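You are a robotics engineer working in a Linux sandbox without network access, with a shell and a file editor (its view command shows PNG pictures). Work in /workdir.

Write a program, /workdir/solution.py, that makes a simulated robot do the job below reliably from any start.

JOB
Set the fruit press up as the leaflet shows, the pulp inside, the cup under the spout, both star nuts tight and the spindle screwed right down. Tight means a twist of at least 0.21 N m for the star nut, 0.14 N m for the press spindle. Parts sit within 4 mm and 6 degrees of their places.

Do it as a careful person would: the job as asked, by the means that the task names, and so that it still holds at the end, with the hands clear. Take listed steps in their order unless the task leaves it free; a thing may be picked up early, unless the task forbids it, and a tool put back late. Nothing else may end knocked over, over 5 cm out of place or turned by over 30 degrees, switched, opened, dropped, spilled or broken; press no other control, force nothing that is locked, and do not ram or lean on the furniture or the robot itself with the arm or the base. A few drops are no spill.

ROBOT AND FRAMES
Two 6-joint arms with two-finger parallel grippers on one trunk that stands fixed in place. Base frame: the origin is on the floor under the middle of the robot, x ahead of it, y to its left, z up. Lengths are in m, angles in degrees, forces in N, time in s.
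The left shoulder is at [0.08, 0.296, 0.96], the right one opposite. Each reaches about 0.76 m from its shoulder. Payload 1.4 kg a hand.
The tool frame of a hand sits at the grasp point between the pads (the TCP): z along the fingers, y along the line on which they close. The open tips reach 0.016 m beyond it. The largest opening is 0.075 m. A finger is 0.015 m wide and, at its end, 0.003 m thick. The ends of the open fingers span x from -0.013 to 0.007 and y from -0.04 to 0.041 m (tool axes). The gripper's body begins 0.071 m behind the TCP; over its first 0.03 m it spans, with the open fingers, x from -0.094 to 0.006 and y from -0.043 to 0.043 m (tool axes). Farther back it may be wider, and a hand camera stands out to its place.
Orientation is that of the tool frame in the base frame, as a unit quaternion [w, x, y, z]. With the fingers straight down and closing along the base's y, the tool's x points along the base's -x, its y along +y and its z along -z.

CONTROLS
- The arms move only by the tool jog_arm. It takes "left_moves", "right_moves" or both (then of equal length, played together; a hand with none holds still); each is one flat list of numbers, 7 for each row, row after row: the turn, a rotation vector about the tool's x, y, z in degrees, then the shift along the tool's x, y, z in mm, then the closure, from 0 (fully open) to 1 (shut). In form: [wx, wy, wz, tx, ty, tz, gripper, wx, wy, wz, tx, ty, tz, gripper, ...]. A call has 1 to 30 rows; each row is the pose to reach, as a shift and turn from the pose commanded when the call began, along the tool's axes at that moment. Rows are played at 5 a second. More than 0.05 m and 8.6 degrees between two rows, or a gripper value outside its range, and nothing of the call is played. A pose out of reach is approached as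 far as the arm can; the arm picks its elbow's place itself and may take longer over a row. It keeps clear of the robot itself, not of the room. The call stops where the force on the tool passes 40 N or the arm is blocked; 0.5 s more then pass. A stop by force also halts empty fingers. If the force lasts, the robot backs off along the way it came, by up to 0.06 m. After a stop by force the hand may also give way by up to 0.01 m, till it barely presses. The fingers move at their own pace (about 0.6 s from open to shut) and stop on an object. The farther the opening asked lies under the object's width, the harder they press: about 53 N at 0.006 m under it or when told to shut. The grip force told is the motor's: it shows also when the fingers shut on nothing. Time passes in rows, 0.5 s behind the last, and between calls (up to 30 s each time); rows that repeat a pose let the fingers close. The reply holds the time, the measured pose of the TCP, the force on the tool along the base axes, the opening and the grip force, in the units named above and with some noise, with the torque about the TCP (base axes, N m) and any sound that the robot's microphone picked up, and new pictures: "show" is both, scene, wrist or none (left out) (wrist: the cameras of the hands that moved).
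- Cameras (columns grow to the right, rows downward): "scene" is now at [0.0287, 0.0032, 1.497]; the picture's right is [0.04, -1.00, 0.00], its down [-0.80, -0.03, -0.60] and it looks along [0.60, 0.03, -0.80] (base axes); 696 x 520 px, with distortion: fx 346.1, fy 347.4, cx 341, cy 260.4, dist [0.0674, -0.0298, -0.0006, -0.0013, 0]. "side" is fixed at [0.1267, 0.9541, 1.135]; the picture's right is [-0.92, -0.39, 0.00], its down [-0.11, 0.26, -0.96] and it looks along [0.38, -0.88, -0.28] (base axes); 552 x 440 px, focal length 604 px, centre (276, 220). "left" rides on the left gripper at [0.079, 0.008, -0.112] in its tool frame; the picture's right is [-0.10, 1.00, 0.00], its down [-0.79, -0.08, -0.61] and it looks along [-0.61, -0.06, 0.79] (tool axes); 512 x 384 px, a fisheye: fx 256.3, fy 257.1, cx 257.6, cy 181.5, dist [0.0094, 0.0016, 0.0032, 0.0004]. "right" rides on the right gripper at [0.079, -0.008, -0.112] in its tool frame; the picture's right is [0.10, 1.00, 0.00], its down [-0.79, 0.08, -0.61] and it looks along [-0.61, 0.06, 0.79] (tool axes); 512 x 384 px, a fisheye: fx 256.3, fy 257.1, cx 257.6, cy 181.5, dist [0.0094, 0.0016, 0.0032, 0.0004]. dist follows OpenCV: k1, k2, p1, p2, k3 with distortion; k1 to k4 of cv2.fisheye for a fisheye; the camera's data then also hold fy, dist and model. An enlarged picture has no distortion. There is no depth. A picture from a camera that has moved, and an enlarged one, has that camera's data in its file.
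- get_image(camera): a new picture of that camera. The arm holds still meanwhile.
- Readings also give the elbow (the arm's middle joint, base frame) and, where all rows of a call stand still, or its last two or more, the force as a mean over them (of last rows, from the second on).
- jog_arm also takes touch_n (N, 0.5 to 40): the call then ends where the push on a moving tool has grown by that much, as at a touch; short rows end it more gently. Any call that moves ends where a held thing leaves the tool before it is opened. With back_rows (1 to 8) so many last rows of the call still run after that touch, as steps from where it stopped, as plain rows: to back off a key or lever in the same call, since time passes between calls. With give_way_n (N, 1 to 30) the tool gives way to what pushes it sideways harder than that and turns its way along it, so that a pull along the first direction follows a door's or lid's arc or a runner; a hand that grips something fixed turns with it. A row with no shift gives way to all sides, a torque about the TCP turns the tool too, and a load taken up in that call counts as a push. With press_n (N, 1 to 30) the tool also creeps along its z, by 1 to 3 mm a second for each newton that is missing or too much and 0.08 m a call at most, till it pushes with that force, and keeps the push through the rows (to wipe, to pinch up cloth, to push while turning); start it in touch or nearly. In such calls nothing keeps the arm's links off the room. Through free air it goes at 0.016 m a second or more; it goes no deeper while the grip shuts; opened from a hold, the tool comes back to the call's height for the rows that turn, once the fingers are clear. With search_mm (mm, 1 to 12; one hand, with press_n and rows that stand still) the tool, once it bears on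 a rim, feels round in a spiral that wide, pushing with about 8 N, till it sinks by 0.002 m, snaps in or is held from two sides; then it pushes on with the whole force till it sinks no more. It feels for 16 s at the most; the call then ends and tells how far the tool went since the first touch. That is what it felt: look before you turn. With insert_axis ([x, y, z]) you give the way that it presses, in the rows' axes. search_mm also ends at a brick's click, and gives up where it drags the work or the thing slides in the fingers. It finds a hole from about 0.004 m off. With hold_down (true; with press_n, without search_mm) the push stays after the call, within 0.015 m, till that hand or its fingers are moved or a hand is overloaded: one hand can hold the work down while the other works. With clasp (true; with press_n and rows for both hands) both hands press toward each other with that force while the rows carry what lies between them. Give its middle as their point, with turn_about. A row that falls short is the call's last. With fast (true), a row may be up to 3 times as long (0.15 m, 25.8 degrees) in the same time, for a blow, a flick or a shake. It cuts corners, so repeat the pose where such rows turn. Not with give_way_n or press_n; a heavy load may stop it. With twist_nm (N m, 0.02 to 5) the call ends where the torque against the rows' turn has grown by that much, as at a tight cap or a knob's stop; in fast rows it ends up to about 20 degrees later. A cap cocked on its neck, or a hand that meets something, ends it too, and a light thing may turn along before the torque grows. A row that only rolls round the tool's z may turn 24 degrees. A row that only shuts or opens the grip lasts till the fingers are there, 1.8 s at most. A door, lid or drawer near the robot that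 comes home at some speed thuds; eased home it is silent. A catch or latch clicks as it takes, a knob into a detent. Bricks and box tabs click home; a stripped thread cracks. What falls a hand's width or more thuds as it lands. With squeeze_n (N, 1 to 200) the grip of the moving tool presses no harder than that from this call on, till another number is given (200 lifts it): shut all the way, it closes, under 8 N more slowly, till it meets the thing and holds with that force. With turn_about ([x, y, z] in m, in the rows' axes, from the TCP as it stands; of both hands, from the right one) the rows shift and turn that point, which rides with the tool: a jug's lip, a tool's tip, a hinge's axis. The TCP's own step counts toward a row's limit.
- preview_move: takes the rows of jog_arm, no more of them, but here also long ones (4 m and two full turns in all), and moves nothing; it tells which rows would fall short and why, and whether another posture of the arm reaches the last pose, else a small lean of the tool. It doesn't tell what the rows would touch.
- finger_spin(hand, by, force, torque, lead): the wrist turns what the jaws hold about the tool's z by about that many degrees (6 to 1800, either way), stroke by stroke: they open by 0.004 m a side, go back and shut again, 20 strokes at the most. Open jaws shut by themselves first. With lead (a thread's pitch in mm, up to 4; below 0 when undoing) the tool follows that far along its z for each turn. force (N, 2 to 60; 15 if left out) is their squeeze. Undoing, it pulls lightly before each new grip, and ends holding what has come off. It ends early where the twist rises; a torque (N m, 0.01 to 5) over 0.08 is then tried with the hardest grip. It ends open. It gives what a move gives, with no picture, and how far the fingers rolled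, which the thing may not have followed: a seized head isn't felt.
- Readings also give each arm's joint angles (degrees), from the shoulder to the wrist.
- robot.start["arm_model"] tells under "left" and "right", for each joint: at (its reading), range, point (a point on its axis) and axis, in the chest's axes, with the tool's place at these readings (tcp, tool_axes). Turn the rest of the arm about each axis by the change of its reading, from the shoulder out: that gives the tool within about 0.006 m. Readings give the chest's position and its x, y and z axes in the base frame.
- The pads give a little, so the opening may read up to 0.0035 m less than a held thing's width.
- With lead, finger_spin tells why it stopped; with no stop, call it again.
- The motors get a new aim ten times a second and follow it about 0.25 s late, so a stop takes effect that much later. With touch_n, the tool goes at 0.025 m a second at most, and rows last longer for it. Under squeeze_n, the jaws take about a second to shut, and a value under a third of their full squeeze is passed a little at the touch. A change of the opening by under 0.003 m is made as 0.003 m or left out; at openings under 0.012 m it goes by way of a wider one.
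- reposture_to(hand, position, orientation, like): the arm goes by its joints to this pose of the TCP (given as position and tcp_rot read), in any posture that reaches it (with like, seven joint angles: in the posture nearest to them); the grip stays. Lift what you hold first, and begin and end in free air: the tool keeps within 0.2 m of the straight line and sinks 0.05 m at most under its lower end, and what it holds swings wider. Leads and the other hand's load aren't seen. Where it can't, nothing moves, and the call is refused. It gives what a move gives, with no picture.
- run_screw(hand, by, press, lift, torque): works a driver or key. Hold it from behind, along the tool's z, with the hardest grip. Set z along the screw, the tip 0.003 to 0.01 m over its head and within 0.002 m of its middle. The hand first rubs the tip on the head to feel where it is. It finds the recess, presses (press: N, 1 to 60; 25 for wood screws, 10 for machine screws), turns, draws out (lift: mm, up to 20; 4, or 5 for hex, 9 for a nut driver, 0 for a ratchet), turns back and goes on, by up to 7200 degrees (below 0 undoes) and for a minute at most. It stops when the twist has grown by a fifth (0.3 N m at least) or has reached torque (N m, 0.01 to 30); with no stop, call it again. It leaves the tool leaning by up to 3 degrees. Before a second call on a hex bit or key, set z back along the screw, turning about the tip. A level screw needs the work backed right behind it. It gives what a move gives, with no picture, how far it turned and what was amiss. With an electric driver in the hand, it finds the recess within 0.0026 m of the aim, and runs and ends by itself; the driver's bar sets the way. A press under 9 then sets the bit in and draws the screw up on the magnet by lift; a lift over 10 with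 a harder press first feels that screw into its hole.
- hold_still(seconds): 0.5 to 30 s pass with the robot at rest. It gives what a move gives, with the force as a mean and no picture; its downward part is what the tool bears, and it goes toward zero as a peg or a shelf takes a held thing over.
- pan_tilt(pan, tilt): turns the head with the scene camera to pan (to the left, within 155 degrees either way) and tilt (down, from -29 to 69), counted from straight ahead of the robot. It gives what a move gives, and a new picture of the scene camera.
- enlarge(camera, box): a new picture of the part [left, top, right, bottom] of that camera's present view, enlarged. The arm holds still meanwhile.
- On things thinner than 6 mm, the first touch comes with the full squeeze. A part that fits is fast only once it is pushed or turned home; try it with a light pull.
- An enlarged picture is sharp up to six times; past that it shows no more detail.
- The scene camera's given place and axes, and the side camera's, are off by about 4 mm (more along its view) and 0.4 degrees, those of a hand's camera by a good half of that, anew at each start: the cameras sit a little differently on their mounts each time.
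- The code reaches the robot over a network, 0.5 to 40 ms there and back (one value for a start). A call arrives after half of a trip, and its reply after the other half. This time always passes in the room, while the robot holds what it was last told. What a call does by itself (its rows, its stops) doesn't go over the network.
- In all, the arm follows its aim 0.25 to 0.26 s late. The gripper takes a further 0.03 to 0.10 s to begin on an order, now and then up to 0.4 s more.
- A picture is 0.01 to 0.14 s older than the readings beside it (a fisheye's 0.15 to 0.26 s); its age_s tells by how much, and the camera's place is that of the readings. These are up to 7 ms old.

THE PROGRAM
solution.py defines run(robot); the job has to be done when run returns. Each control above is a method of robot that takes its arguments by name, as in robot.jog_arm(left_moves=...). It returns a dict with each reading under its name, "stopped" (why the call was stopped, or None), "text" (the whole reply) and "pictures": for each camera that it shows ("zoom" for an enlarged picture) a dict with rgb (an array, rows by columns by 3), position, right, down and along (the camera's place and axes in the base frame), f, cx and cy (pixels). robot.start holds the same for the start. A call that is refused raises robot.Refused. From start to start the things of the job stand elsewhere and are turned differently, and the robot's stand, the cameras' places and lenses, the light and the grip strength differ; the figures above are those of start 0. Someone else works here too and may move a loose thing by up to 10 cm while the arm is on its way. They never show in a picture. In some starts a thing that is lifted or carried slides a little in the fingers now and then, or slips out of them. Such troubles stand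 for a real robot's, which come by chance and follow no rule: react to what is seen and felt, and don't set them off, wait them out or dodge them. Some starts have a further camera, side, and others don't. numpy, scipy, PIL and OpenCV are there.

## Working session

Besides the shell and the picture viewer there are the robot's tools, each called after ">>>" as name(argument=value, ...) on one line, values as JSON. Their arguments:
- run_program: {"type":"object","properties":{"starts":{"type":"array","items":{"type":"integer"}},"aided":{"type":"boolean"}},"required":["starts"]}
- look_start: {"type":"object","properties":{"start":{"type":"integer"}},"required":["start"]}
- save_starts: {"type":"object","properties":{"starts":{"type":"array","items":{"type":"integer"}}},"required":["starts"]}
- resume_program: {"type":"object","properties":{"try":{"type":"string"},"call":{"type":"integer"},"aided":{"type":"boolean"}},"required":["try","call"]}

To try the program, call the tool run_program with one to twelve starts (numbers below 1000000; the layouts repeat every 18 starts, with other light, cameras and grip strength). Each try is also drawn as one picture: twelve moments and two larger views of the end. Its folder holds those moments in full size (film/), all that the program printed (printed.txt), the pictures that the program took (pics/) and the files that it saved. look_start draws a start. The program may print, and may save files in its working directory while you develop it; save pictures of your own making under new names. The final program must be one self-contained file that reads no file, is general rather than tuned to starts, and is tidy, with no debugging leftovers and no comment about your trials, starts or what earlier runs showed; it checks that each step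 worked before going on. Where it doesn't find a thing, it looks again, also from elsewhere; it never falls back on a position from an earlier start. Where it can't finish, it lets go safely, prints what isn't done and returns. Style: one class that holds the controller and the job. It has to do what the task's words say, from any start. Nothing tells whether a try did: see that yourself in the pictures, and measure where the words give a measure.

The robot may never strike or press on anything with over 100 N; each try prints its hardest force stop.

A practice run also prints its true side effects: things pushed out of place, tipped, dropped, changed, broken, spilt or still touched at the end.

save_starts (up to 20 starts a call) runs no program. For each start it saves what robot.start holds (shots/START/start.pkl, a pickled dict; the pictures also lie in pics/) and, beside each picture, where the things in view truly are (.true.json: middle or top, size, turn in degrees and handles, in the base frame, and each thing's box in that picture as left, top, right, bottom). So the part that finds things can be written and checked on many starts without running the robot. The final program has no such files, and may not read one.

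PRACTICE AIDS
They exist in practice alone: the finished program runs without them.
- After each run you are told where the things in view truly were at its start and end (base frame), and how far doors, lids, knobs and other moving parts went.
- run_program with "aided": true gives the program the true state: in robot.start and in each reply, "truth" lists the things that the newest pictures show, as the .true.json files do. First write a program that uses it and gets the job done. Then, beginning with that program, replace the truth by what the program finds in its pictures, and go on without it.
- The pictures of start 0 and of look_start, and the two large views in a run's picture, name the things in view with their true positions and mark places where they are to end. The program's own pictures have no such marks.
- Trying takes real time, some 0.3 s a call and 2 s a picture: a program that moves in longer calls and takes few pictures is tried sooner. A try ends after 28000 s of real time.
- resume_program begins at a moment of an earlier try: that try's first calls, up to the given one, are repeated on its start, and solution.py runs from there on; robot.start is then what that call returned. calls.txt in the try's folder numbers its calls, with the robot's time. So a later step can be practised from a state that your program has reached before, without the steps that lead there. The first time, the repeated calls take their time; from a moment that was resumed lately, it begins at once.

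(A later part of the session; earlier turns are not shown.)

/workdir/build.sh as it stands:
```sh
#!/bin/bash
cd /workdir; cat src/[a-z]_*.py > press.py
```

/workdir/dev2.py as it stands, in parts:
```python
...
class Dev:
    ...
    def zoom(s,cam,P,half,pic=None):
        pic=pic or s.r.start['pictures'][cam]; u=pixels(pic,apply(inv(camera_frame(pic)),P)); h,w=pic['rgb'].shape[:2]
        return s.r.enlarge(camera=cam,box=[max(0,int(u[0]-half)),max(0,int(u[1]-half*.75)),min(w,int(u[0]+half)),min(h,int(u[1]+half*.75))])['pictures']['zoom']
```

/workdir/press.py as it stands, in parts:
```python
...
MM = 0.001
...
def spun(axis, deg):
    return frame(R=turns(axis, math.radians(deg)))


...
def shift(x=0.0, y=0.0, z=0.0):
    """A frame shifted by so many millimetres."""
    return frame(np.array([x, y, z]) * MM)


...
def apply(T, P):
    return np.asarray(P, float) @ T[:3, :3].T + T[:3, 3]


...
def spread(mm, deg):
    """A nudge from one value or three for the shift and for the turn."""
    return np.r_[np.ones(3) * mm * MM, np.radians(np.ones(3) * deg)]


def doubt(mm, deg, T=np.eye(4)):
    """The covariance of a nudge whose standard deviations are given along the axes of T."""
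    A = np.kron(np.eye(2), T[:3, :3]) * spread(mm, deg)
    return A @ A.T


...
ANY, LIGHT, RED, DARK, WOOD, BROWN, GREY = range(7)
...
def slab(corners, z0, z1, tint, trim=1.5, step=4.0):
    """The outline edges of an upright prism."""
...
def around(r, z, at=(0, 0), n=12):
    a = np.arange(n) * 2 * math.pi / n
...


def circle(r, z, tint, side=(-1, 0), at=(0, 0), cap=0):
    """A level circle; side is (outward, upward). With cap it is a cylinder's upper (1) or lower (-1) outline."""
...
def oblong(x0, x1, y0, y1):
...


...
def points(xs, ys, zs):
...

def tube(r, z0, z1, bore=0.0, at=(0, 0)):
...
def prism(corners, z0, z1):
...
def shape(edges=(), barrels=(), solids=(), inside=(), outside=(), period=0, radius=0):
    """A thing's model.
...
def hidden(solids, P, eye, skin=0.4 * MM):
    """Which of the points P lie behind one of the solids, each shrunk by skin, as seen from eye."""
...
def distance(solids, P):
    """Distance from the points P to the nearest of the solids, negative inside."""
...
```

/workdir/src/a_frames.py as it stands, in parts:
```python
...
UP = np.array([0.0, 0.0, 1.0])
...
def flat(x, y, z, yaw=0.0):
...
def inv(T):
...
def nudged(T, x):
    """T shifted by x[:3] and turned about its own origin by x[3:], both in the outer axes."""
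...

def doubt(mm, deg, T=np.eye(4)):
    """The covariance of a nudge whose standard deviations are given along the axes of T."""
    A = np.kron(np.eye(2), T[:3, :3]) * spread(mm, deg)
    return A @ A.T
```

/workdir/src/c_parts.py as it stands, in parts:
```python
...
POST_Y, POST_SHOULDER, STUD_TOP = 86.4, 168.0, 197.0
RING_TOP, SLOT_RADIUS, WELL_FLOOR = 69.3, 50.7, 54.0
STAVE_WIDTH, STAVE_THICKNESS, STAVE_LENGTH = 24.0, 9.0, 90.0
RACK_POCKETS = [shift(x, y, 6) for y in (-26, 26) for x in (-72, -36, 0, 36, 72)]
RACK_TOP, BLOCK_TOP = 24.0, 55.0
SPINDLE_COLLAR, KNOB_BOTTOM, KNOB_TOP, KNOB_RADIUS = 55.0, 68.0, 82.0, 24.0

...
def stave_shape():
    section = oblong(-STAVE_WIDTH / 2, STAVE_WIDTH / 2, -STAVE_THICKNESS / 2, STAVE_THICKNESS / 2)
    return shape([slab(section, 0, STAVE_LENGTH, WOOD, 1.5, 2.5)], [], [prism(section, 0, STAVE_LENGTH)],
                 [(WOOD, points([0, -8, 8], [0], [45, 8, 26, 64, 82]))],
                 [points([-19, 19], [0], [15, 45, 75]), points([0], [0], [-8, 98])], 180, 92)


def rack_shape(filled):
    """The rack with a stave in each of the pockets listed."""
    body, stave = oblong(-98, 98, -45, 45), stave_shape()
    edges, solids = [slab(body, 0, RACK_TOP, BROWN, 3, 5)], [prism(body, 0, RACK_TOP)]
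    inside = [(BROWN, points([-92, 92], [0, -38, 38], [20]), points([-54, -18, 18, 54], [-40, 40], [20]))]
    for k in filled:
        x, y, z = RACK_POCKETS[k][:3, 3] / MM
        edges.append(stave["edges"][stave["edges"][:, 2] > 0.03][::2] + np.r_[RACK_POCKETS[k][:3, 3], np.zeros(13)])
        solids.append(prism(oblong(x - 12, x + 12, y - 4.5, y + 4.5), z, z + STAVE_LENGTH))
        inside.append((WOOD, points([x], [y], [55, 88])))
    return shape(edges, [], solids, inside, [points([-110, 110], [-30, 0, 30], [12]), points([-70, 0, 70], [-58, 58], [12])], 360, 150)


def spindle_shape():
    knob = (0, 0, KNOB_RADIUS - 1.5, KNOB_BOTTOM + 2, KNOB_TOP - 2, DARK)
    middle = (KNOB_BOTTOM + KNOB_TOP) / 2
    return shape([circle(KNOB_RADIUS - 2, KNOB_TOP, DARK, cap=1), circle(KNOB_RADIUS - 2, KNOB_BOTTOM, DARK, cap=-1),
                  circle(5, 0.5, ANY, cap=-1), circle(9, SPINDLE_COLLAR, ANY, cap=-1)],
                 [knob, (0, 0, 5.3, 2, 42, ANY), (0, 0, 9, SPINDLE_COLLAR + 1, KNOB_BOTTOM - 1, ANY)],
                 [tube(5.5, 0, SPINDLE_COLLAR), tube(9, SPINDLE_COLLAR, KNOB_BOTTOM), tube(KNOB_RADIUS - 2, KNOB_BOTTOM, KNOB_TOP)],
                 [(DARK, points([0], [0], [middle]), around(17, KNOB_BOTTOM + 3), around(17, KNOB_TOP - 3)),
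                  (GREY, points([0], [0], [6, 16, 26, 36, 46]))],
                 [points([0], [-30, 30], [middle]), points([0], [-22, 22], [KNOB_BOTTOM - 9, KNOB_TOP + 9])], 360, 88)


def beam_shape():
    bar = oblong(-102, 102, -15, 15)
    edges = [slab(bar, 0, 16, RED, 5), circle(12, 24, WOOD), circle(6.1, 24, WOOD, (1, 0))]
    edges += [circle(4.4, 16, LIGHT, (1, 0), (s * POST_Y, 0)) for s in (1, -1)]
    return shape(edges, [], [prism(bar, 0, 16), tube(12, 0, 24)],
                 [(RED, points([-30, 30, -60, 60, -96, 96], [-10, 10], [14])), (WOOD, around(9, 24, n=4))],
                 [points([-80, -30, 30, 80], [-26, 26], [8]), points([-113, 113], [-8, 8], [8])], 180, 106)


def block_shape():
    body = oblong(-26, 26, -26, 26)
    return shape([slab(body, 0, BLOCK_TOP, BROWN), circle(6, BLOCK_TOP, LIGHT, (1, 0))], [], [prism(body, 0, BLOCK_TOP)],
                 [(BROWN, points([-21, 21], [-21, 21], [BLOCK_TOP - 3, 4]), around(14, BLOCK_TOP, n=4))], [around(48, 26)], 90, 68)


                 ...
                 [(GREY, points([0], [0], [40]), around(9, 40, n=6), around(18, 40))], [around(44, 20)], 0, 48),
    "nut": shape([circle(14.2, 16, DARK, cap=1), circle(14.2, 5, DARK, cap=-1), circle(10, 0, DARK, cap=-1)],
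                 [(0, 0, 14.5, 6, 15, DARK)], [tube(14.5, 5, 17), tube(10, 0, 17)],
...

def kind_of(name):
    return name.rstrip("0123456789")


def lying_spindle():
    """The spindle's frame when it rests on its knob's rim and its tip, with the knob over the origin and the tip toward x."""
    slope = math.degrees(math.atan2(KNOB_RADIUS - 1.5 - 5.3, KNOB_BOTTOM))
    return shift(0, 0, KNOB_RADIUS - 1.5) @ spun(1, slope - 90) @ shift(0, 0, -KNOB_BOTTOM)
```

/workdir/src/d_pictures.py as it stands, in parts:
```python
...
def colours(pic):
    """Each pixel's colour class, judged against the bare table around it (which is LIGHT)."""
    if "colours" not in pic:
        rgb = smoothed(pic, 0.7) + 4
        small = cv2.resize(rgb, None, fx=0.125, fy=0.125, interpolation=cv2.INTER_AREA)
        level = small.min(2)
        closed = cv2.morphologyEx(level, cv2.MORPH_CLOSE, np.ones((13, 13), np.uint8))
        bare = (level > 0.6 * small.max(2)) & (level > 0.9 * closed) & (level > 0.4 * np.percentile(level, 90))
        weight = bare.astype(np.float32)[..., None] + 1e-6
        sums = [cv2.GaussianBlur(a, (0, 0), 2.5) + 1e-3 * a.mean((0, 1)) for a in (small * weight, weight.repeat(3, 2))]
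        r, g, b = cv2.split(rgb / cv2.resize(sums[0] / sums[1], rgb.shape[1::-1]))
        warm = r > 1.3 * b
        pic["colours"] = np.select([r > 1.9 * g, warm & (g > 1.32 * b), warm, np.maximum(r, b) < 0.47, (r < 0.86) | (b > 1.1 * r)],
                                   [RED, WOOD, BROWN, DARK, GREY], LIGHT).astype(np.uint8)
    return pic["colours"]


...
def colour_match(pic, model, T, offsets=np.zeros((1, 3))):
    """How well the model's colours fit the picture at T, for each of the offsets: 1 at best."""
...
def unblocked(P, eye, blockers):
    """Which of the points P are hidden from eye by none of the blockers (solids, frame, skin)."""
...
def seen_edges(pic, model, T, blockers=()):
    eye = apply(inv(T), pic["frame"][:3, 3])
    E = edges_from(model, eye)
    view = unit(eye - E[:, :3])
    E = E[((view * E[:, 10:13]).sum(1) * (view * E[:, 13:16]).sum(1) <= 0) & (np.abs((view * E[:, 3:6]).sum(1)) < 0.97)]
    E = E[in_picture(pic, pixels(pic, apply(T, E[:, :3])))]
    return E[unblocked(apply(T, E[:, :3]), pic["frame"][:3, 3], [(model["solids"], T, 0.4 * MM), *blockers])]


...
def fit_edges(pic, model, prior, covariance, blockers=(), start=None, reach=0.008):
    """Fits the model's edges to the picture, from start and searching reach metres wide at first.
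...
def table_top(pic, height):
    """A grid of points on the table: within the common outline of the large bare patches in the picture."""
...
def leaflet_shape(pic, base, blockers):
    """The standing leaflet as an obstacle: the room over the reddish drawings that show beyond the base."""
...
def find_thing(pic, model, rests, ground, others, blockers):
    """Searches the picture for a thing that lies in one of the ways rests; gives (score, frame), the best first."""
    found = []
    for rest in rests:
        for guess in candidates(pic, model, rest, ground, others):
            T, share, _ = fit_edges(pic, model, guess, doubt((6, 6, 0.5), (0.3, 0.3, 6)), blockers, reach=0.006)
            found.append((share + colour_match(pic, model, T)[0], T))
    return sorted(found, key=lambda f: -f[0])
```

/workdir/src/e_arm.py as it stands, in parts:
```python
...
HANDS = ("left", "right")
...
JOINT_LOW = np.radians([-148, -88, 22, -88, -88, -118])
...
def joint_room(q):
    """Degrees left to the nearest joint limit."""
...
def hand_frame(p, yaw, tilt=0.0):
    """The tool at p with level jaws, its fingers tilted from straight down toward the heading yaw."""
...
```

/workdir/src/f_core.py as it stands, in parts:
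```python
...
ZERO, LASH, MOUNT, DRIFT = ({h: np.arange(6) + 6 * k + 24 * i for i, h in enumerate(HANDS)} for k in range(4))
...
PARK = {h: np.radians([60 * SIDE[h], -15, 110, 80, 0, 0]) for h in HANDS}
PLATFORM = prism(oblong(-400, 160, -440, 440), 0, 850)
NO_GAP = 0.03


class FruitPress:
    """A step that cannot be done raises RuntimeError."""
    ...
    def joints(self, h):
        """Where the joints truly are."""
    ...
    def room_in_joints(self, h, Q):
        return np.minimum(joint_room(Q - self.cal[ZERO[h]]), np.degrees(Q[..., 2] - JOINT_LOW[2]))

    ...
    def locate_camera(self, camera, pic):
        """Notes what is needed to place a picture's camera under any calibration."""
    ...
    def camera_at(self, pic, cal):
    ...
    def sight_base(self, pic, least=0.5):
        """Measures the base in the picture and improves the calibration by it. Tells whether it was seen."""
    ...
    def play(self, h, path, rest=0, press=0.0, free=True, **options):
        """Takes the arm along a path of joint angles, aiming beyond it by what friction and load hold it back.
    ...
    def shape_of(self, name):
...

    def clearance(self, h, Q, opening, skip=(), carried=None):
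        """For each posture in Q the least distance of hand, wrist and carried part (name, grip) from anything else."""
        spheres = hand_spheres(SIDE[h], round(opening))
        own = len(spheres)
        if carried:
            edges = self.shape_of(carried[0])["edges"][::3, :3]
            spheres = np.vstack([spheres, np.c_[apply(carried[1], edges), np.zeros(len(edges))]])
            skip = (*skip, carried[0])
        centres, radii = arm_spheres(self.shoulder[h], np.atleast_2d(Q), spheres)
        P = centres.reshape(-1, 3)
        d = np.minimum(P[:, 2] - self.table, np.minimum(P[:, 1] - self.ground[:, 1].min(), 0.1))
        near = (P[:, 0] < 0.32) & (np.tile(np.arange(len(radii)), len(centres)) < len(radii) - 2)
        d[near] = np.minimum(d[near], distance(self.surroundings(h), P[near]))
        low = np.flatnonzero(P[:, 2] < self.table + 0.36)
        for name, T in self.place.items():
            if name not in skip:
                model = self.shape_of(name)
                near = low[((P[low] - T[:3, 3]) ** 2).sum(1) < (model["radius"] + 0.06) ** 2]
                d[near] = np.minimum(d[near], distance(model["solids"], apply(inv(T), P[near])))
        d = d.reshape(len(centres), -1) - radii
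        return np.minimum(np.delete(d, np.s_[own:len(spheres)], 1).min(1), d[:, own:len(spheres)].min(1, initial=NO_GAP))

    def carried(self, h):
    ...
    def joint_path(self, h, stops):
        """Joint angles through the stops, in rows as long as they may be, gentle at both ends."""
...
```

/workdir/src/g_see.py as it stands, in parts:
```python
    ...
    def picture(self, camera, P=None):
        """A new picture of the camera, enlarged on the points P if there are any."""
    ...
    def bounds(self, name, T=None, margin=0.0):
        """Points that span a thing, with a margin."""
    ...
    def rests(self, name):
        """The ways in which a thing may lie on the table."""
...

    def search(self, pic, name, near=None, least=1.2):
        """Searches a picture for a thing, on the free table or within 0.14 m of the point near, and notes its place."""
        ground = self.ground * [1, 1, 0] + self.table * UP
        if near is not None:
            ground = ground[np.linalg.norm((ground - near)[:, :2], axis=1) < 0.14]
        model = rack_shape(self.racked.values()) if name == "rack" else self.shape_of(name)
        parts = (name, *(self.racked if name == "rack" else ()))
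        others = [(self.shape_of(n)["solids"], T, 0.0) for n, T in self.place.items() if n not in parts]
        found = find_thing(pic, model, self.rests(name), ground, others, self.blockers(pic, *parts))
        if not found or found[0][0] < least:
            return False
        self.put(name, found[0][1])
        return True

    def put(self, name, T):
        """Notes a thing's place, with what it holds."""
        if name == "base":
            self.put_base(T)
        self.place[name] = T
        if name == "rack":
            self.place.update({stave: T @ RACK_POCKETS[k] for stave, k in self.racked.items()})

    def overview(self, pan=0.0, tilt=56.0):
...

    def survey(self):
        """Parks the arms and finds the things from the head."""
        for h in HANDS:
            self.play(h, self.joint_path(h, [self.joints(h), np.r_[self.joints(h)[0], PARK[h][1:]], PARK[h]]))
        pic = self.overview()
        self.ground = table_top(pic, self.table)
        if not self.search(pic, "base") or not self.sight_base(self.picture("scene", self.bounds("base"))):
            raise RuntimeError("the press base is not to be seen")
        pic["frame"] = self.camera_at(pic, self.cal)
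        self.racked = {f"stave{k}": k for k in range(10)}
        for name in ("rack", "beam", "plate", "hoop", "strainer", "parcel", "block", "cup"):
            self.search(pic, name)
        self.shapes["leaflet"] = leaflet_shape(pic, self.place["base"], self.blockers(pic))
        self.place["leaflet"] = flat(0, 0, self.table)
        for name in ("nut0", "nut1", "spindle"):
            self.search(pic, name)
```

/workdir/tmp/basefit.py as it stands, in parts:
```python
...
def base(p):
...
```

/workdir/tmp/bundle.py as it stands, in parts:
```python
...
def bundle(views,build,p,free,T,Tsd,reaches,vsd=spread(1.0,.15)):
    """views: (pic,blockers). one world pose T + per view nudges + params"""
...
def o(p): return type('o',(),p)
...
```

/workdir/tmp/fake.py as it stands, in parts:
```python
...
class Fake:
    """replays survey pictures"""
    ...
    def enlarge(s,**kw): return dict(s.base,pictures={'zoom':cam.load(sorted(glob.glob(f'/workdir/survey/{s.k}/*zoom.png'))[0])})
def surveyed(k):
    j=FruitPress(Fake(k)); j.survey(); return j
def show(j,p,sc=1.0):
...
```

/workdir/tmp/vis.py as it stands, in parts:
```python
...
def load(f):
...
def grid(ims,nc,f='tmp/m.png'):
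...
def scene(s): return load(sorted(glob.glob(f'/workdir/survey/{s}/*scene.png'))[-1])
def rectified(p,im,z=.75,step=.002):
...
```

View /workdir/tmp/m.png

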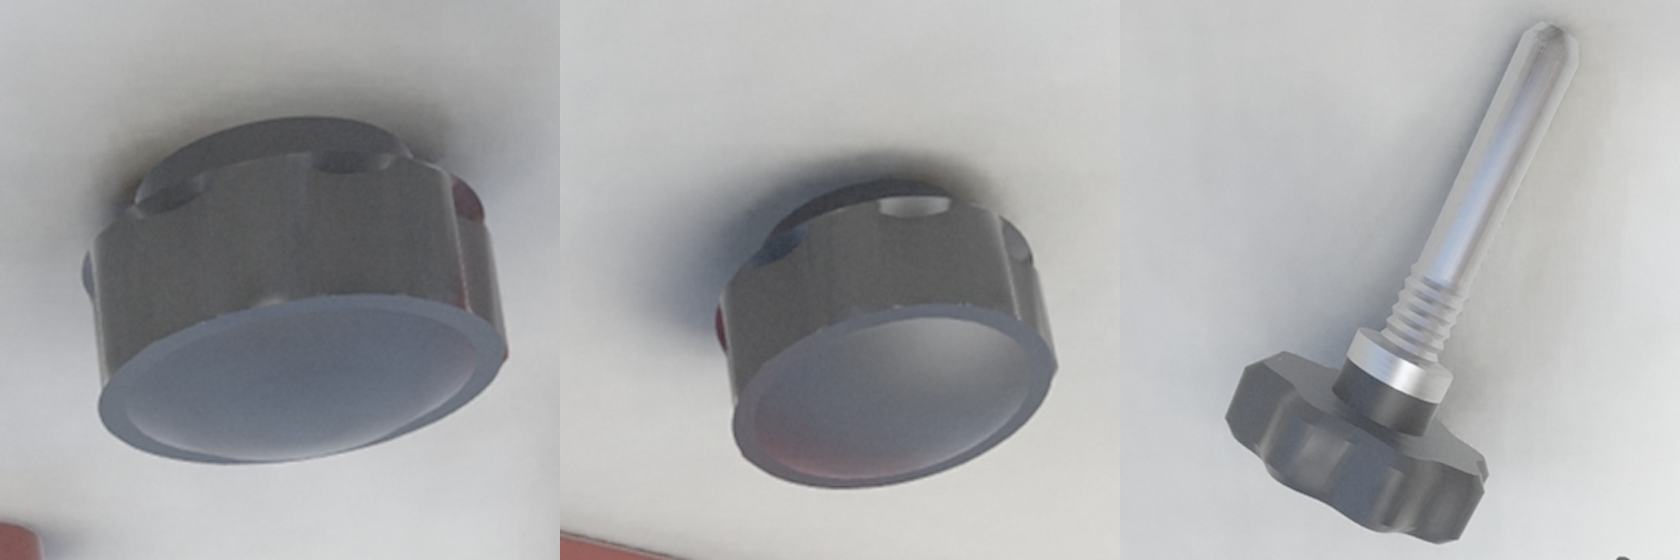

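```bash
cd /workdir && python - <<'E'
import re
s=open('src/c_parts.py').read()
s=s.replace('''RACK_TOP, BLOCK_TOP = 24.0, 55.0
SPINDLE_COLLAR, KNOB_BOTTOM, KNOB_TOP, KNOB_RADIUS = 55.0, 68.0, 82.0, 24.0''','''RACK_TOP, BLOCK_TOP = 25.0, 48.0
SPINDLE_THREAD, SPINDLE_COLLAR, KNOB_BOTTOM, KNOB_TOP, KNOB_RADIUS = 45.0, 57.0, 70.0, 83.0, 26.0''')
s=s.replace('oblong(-98, 98, -45, 45)','oblong(-96.2, 96.2, -46, 46)').replace('points([-92, 92], [0, -38, 38], [20])','points([-90, 90], [0, -38, 38], [20])')
s=s.replace('oblong(-26, 26, -26, 26)','oblong(-28, 28, -28, 28)').replace('circle(6, BLOCK_TOP','circle(6.4, BLOCK_TOP').replace('points([-21, 21], [-21, 21], [BLOCK_TOP - 3, 4])','points([-22, 22], [-22, 22], [BLOCK_TOP - 3, 4])')
a=s.index('def spindle_shape'); b=s.index('def beam_shape')
s=s[:a]+'''def spindle_shape():
    middle, neck = (KNOB_BOTTOM + KNOB_TOP) / 2, SPINDLE_COLLAR + 5
    return shape([circle(KNOB_RADIUS, KNOB_TOP - 0.5, DARK, cap=1), circle(KNOB_RADIUS, KNOB_BOTTOM + 0.5, DARK, cap=-1),
                  circle(2.5, 0, ANY, cap=-1)[::3], circle(10, SPINDLE_COLLAR, ANY, cap=-1), circle(10, neck, ANY)],
                 [(0, 0, KNOB_RADIUS, KNOB_BOTTOM + 2, KNOB_TOP - 2, DARK), (0, 0, 4.9, 4, SPINDLE_THREAD - 2, ANY),
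                  (0, 0, 9, neck + 1, KNOB_BOTTOM - 1, DARK)],
                 [tube(4.9, 0, SPINDLE_COLLAR), tube(9.3, SPINDLE_COLLAR, KNOB_BOTTOM), tube(KNOB_RADIUS, KNOB_BOTTOM, KNOB_TOP)],
                 [(DARK, points([0], [0], [middle]), around(20, KNOB_BOTTOM + 3), around(20, KNOB_TOP - 3)),
                  (GREY, points([0], [0], [6, 16, 26, 36, 46]))],
                 [points([0], [-34, 34], [middle]), points([0], [-26, 26], [KNOB_BOTTOM - 14, KNOB_TOP + 12])], 0, 88)


'''+s[b:]
a=s.index('    "nut": shape'); b=s.index('def kind_of')
s=s[:a]+'''    "nut": shape([circle(14.5, 16.2, DARK, cap=1), circle(14.3, 5.5, DARK, cap=-1), circle(10.5, 0, DARK, cap=-1)],
                 [(0, 0, 14.4, 6, 15, DARK)], [tube(14.5, 5.5, 16.2), tube(10.5, 0, 17)],
                 [(DARK, points([0], [0], [10]), around(11.5, 10, n=12))], [around(24, 9), around(31, 9)], 0, 23),
}


'''+s[b:]
a=s.index('    slope = math.degrees(math.atan2(KNOB_RADIUS')
s=s[:a]+'''    slope = math.degrees(math.atan2(KNOB_RADIUS - 4.9, KNOB_BOTTOM - 3))
    return spun(1, slope - 90) @ shift(KNOB_RADIUS, 0, -KNOB_BOTTOM)
'''
s=s.replace("when it rests on its knob's rim and its tip, with the knob over the origin and the tip toward x.","when it rests on its tip and, at the origin, on its knob's rim; the tip is toward x.")
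s=s.replace('''    return shape([slab(section, 0, STAVE_LENGTH, WOOD, 1.5, 2.5)], [], [prism(section, 0, STAVE_LENGTH)],''','''    edges = slab(section, 0, STAVE_LENGTH, WOOD, 2.5, 2.5)
    ends = np.abs(edges[:, 5]) < 0.5
    edges[ends, :3] -= 0.9 * MM * edges[ends, 10:13]
    return shape([edges], [], [prism(section, 0, STAVE_LENGTH)],''')
open('src/c_parts.py','w').write(s)
s=open('src/d_pictures.py').read()
s=s.replace('''    return E[unblocked(apply(T, E[:, :3]), pic["frame"][:3, 3], [(model["solids"], T, 0.4 * MM), *blockers])]''','''    E = E[~hidden(model["solids"], E[:, :3] + 2 * MM * (E[:, 10:13] + E[:, 13:16]), eye)]
    return E[unblocked(apply(T, E[:, :3]), pic["frame"][:3, 3], blockers)]''')
open('src/d_pictures.py','w').write(s)
E
./build.sh; cat > tmp/t1.py <<'E'
from bundle import *
print(lying_spindle()*[1,1,1,1e3], apply(lying_spindle(),[[0,0,0],[0,0,.0765]])*1e3)
V,place=pickle.load(open('runs/012_start0/views.pkl','rb'))
def views(n): return [(p,bl) for m,p,T,bl in V if m==n]
def nut(p):
    g=o(p); return shape([circle(g.R,g.h,DARK,cap=1),circle(g.Rf,0,DARK,cap=-1),circle(g.Rm,g.z,DARK,cap=-1)],[(0,0,g.Rm,7,14,DARK)],[tube(g.R,g.z,g.h),tube(g.Rf,0,g.h)])
p=dict(R=14.5,h=16.2,Rf=10.5,Rm=14.4,z=5.5); vs=views('nut0'); T=fit_edges(vs[2][0],nut(p),place['nut0'],doubt((8,8,.5),.2),reach=.012)[0]
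bundle(vs,nut,p,list(p),T,spread((9,9,.2),(.1,.1,6)),(2,2,1.5,1.5,1,1,1,.7,.7),spread(.5,.1))
ims=[]
for f in sorted(glob.glob('survey/13/*zoom.png'))+[sorted(glob.glob('survey/13/*scene.png'))[-1]]:
    q=load(f); print(q['rgb'].shape,q['f']); ims.append(cv2.resize(q['rgb'][:,:,::-1],None,fx=.6,fy=.6,interpolation=cv2.INTER_AREA))
grid(ims,3)
E
timeout 100 python tmp/t1.py
```

```text
[[   0.3     0.     -0.95   74.58]
 [   0.      1.      0.      0.  ]
 [   0.95    0.      0.3     3.77]
 [   0.      0.      0.   1000.  ]] [[74.58  0.    3.77]
 [ 1.61  0.   26.75]]
{'R': (np.float64(14.6), np.float64(0.1)), 'h': (np.float64(14.7), np.float64(0.2)), 'Rf': (np.float64(11.3), np.float64(0.2)), 'Rm': (np.float64(14.5), np.float64(0.1)), 'z': (np.float64(4.5), np.float64(0.2))} share [0.75 0.46 0.84 0.84] z 739.6120461544272 lean 0.009850756873979433
(517, 696, 3) 1909.0
(517, 696, 3) 1069.8
(517, 696, 3) 975.9
(520, 696, 3) 319.5
```

View /workdir/tmp/m.png

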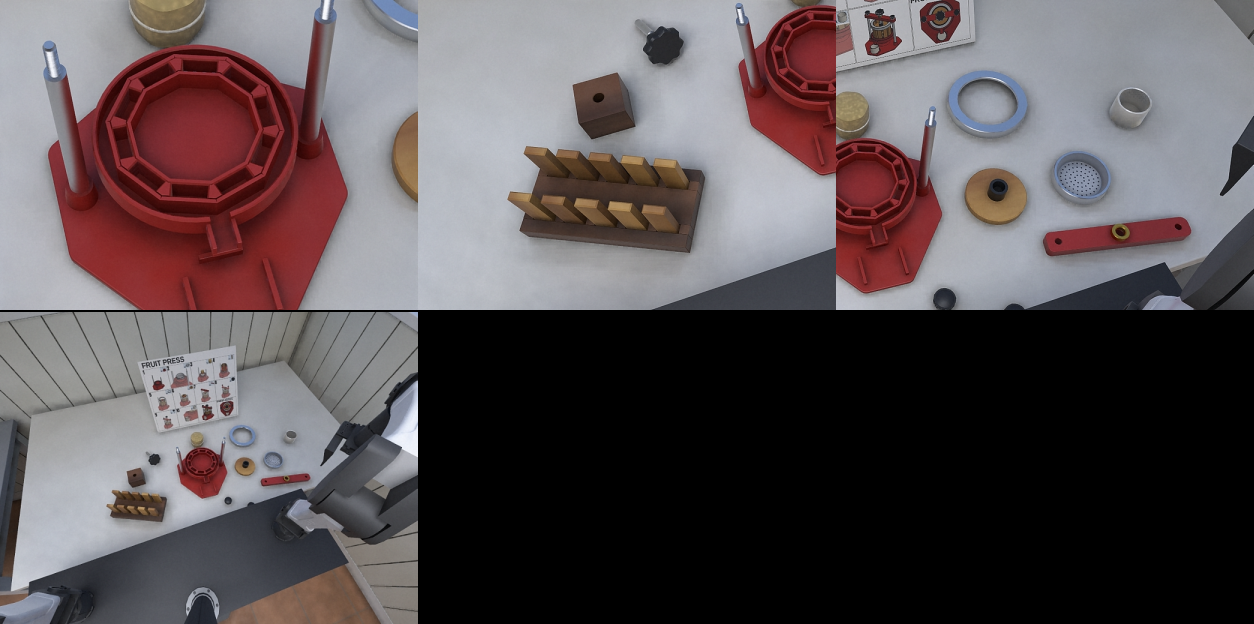

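```bash
cd /workdir && python - <<'E'
s=open('src/c_parts.py').read()
s=s.replace('circle(14.5, 16.2, DARK, cap=1), circle(14.3, 5.5, DARK, cap=-1), circle(10.5, 0, DARK, cap=-1)','circle(14.6, 15.2, DARK, cap=1), circle(14.4, 4.5, DARK, cap=-1), circle(11.3, 0, DARK, cap=-1)').replace('[(0, 0, 14.4, 6, 15, DARK)], [tube(14.5, 5.5, 16.2), tube(10.5, 0, 17)]','[(0, 0, 14.4, 5.5, 14.5, DARK)], [tube(14.5, 4.5, 15.2), tube(11.3, 0, 16.5)]')
s+='''

# ---------------------------------------------------------------- how the parts are held and where they go

PAD = np.array([-2.0, 0.0, 10.0])


def grips(point, yaws, tilts, width, opening, cost=0.0):
    """Ways to hold a thing with the pads' ends at a point of it: the tool's frame in the thing's, and the jaws' widths."""
    return [{"pose": hand_frame(np.array(point) * MM, yaw, tilt) @ shift(*-PAD), "width": width, "opening": opening,
             "cost": cost + (tilt / 100) ** 2} for yaw in yaws for tilt in tilts]


def wall_grips(radius, z, tilts, width, opening, cost=0.0):
    return [g for s in (1, -1) for g in grips((0, s * radius, z), [0], tilts, width, opening, cost)]


TILTS = range(-24, 73, 6)
GRIPS = {
    "strainer": wall_grips(39.3, 15, TILTS, 4.5, 17),
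    "parcel": grips((0, 0, 34), [0], TILTS, 59, 75),
    "stave": (grips((0, 0, 72), [0], TILTS, 9, 19) + grips((0, 0, 79), [0], TILTS, 9, 17, 0.3)
              + grips((0, 0, 76), [90], TILTS, 24, 30, 0.3) + grips((0, 0, 84), [90], TILTS, 24, 29, 0.7)),
    "hoop": wall_grips(54.7, 13, TILTS, 15.5, 28),
    "plate": grips((0, 0, 24), [0], TILTS, 25.5, 40),
    "beam": (grips((0, 0, 10.5), [0], TILTS, 30, 46) + [g for x in (25, -25) for g in grips((x, 0, 10.5), [0], TILTS, 30, 46, 0.3)]),
    "nut": grips((0, 0, 11), [0], TILTS, 29, 42),
    "spindle": grips((0, 0, 75), [0], range(-24, 103, 6), 52, 68),
    "cup": grips((0, 0, 28), [0], TILTS, 50, 64) + wall_grips(23.7, 35, TILTS, 2.6, 15, 0.5),
}
SQUEEZE = {"parcel": 6, "cup": 15, "strainer": 25}
WEIGHT = {"beam": 1.5, "parcel": 1.2, "spindle": 0.8, "hoop": 0.8}


def seat(pose, entry, play, approaches, drops=(0,)):
    """A part's place on the base.

    entry is the height over it where the part meets its guide, and play the room that it has there. It comes by one
    of the approaches, each a list of shifts from its place, and may be let go at one of the heights drops.
    """
    return {"pose": pose, "entry": entry, "play": play, "approaches": approaches, "drops": drops}


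def from_above(height):
    return [[(0, 0, height)]]


SLOT_FLOOR, PULP_FLOOR, BUSH_TOP = RING_TOP - 15, WELL_FLOOR + 3, POST_SHOULDER + 24
SLOTS = [seat(spun(2, 36 * k - 72) @ shift(0, SLOT_RADIUS, SLOT_FLOOR), 15, 0.5, [[(0, 28, 32), (0, 0, 22)], [(0, 0, 100)]], (0, 6))
         for k in range(10)]
STUDS = [seat(shift(0, s * POST_Y, STUD_TOP - 3), 3, 0.7, from_above(22)) for s in (1, -1)]
SEATS = {
    "strainer": seat(shift(z=WELL_FLOOR), RING_TOP - WELL_FLOOR, 0.6, from_above(35), (0, 4, 7, 10)),
    "parcel": seat(shift(z=PULP_FLOOR), 15, 1.2, from_above(35)),
    "hoop": seat(shift(z=SLOT_FLOOR + STAVE_LENGTH - 12.5), 12.5, 0.7, from_above(30), (0, 4, 7)),
    "plate": seat(shift(z=PULP_FLOOR + 54), SLOT_FLOOR + STAVE_LENGTH + 3.5 - PULP_FLOOR - 54, 0.7, from_above(54), (0, 6)),
    "beam": seat(shift(z=POST_SHOULDER) @ spun(2, 90), STUD_TOP - POST_SHOULDER, 0.5, from_above(44), (0, 8)),
    "spindle": seat(shift(z=BUSH_TOP - SPINDLE_THREAD), SPINDLE_THREAD, 0.7, from_above(62), (0, 10)),
    "cup": seat(shift(100.5, 0, 4.6), 0, 1.0, [[(28, 0, 30), (24, 0, 1.5)]]),
}
'''
open('src/c_parts.py','w').write(s)
# arm geometry must come before the grips
import os
os.rename('src/e_arm.py','src/b_z_arm.py')
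s=open('src/a_frames.py').read()
s=s.replace('''def doubt(mm, deg, T=np.eye(4)):
    """The covariance of a nudge whose standard deviations are given along the axes of T."""
    A = np.kron(np.eye(2), T[:3, :3]) * spread(mm, deg)
    return A @ A.T''','''def doubt(mm, deg, T=np.eye(4), lever=(0, 0, 0)):
    """The covariance of a nudge, from standard deviations along the axes of T, for a frame that lies lever from the pivot."""
    A = np.kron(np.eye(2), T[:3, :3]) * spread(mm, deg)
    A[:3] += np.cross(A[3:].T, lever).T
    return A @ A.T''')
open('src/a_frames.py','w').write(s)
s=open('src/d_pictures.py').read()
s=s.replace('''        closed = cv2.morphologyEx(level, cv2.MORPH_CLOSE, np.ones((13, 13), np.uint8))''','''        size = int(np.clip(0.018 * pic["f"] / (pic["frame"][2, 3] - 0.6), 11, 61)) | 1
        closed = cv2.morphologyEx(level, cv2.MORPH_CLOSE, np.ones((size, size), np.uint8))''').replace('cv2.GaussianBlur(a, (0, 0), 2.5) + 1e-3','cv2.GaussianBlur(a, (0, 0), size / 5) + 1e-3')
s=s.replace('''            T, share, _ = fit_edges(pic, model, guess, doubt((6, 6, 0.5), (0.3, 0.3, 6)), blockers, reach=0.006)
            found.append((share + colour_match(pic, model, T)[0], T))
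    return sorted(found, key=lambda f: -f[0])''','''            T, share, _ = fit_edges(pic, model, guess, doubt((6, 6, 0.5), (0.3, 0.3, 6)), blockers, reach=0.006)
            found.append((share + colour_match(pic, model, T)[0], T))
    return found''').replace("gives (score, frame), the best first.","gives (score, frame) for each likely place.")
open('src/d_pictures.py','w').write(s)
s=open('src/f_core.py').read()
s=s.replace('''        return np.minimum(joint_room(Q - self.cal[ZERO[h]]), np.degrees(Q[..., 2] - JOINT_LOW[2]))''','''        return np.minimum(joint_room(Q - self.cal[ZERO[h]]), np.degrees(Q[..., 2] - JOINT_LOW[2]) / 3)''')
s=s.replace('''    def clearance(self, h, Q, opening, skip=(), carried=None):
        """For each posture in Q the least distance of hand, wrist and carried part (name, grip) from anything else."""''','''    def clearance(self, h, Q, opening, skip=(), carried=None, fine=False):
        """For each posture in Q the least distance of hand, wrist and carried part (name, grip) from anything else.

        With fine, as for a slow and measured move, the fingertips' distance counts up to threefold.
        """''')
s=s.replace('''        d = d.reshape(len(centres), -1) - radii
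''','''        d = d.reshape(len(centres), -1) - radii
        d[:, :own] *= np.interp(spheres[:own, 2], [-0.04, 0], [1, 3]) if fine else 1
''')
open('src/f_core.py','w').write(s)
s=open('src/g_see.py').read()
a=s.index('    def search(self'); b=s.index('    def put(self')
s=s[:a]+'''    def parts_of(self, name):
        return (name, *self.racked) if name == "rack" else (name,)

    def model_of(self, name):
        return rack_shape(self.racked.values()) if name == "rack" else self.shape_of(name)

    def overlaps(self, name, T):
        """Tells whether the thing at T would lie within another one."""
        for other, B in self.place.items():
            if other not in self.parts_of(name):
                for a, b, between in ((name, other, inv(B) @ T), (other, name, inv(T) @ B)):
                    P = np.vstack([np.zeros((0, 3))] + [P for _, P in self.shape_of(a)["inside"]])
                    if np.any(distance(self.shape_of(b)["solids"], apply(between, P)) < -3 * MM):
                        return True
        return False

    def search(self, pics, names, least=1.1):
        """Searches the free table in the pictures for the things named and notes their places; the best fits come first."""
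        ground, found = self.ground * [1, 1, 0] + self.table * UP, []
        for pic, name in itertools.product(pics, {kind_of(n): n for n in names}.values()):
            others = [(self.shape_of(n)["solids"], T, 0.0) for n, T in self.place.items()]
            found += [(score, kind_of(name), T) for score, T in
                      find_thing(pic, self.model_of(name), self.rests(name), ground, others, self.blockers(pic))]
        for score, kind, T in sorted(found, key=lambda f: -f[0]):
            name = next((n for n in names if kind_of(n) == kind and n not in self.place), None)
            if name and score >= least and not self.overlaps(name, T):
                self.put(name, T)
        return all(name in self.place for name in names)

    def measure(self, pic, name, prior, covariance, tries=12):
        """Fits a thing that is about at prior to the picture; gives its frame and the share of its edges that were met."""
        model, blockers, best = self.model_of(name), self.blockers(pic, *self.parts_of(name)), (prior, 0.0)
        reach = min(0.01, 0.002 + 1.5 * math.sqrt(np.trace(covariance[:3, :3])))
        for k in range(tries):
            start = nudged(prior, self.random.multivariate_normal(np.zeros(6), covariance) * (k > 0))
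            best = max(best, fit_edges(pic, model, prior, covariance, blockers, start, reach)[:2], key=lambda f: f[1])
            if best[1] > 0.85 - 0.02 * k:
                break
        return best

'''+s[b:]
a=s.index('    def survey(self')
s=s[:a]+'''    def tiles(self):
        """Enlarged pictures from the head of the table around the base."""
        middle = self.place["base"][:3, 3]
        return [self.picture("scene", middle + points([-0.22, 0.24], [y - 0.24, y + 0.24], [0])) for y in (0.3, 0, -0.34)]

    def survey(self):
        """Parks the arms and finds the things from the head."""
        for h in HANDS:
            self.play(h, self.joint_path(h, [self.joints(h), np.r_[self.joints(h)[0], PARK[h][1:]], PARK[h]]))
        pic = self.overview()
        self.ground = table_top(pic, self.table)
        if not self.search([pic], ["base"]) or not self.sight_base(self.picture("scene", self.bounds("base"))):
            raise RuntimeError("the press base is not to be seen")
        pic["frame"] = self.camera_at(pic, self.cal)
        self.racked = {f"stave{k}": k for k in range(10)}
        pics = self.tiles()
        self.search([pic], ["rack", "beam"])
        self.search(pics, [n for n in LOOSE if n not in self.place and kind_of(n) not in ("nut", "spindle")])
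        self.shapes["leaflet"] = leaflet_shape(pic, self.place["base"], self.blockers(pic))
        self.place["leaflet"] = flat(0, 0, self.table)
        self.search(pics, [n for n in LOOSE if n not in self.place], 0.95)
'''
open('src/g_see.py','w').write(s)
s=open('src/f_core.py').read()
s=s.replace('NO_GAP = 0.03\n','NO_GAP = 0.03\nLOOSE = ("rack", "beam", "plate", "hoop", "strainer", "parcel", "block", "cup", "spindle", "nut0", "nut1")\n')
open('src/f_core.py','w').write(s)
s=open('tmp/fake.py').read()
s=s.replace("def surveyed(k):\n    j=FruitPress(Fake(k));","class FJ(FruitPress):\n    def tiles(s): return [s.locate_camera('scene',cam.load(f)) for f in sorted(glob.glob(f'/workdir/survey/{s.robot.k}/*zoom.png'))[1:]]+[s.lens['scene']]\ndef surveyed(k):\n    j=FJ(Fake(k));")
open('tmp/fake.py','w').write(s)
E
./build.sh; cat > tmp/t1.py <<'E'
from fake import *
from multiprocessing import Pool
cv2.setNumThreads(1)
def one(k):
    t=time.time(); j=surveyed(k); p=j.lens['scene']
    im=rectified(p,show(j,p,1.0))
    cv2.putText(im,str(k),(5,20),0,.7,(0,255,255),2)
    print(k,[n for n in LOOSE if n not in j.place],round(time.time()-t,1),flush=True)
    return im,(j.place,j.shapes['leaflet'],j.ground,j.table)
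R=Pool(2).map(one,range(18)); grid([r[0] for r in R],3); pickle.dump([r[1] for r in R],open('tmp/found.pkl','wb'))
E
OPENBLAS_NUM_THREADS=1 timeout 500 python tmp/t1.py
```

```text
3 [] 6.4
0 [] 7.0
1 [] 5.2
4 [] 6.7
2 [] 5.1
5 [] 5.9
6 [] 7.1
9 [] 6.2
7 [] 5.7
10 [] 5.2
11 [] 5.3
8 [] 5.6
15 [] 5.2
12 [] 5.8
13 [] 4.5
16 [] 5.8
14 [] 5.1
17 [] 5.3
```

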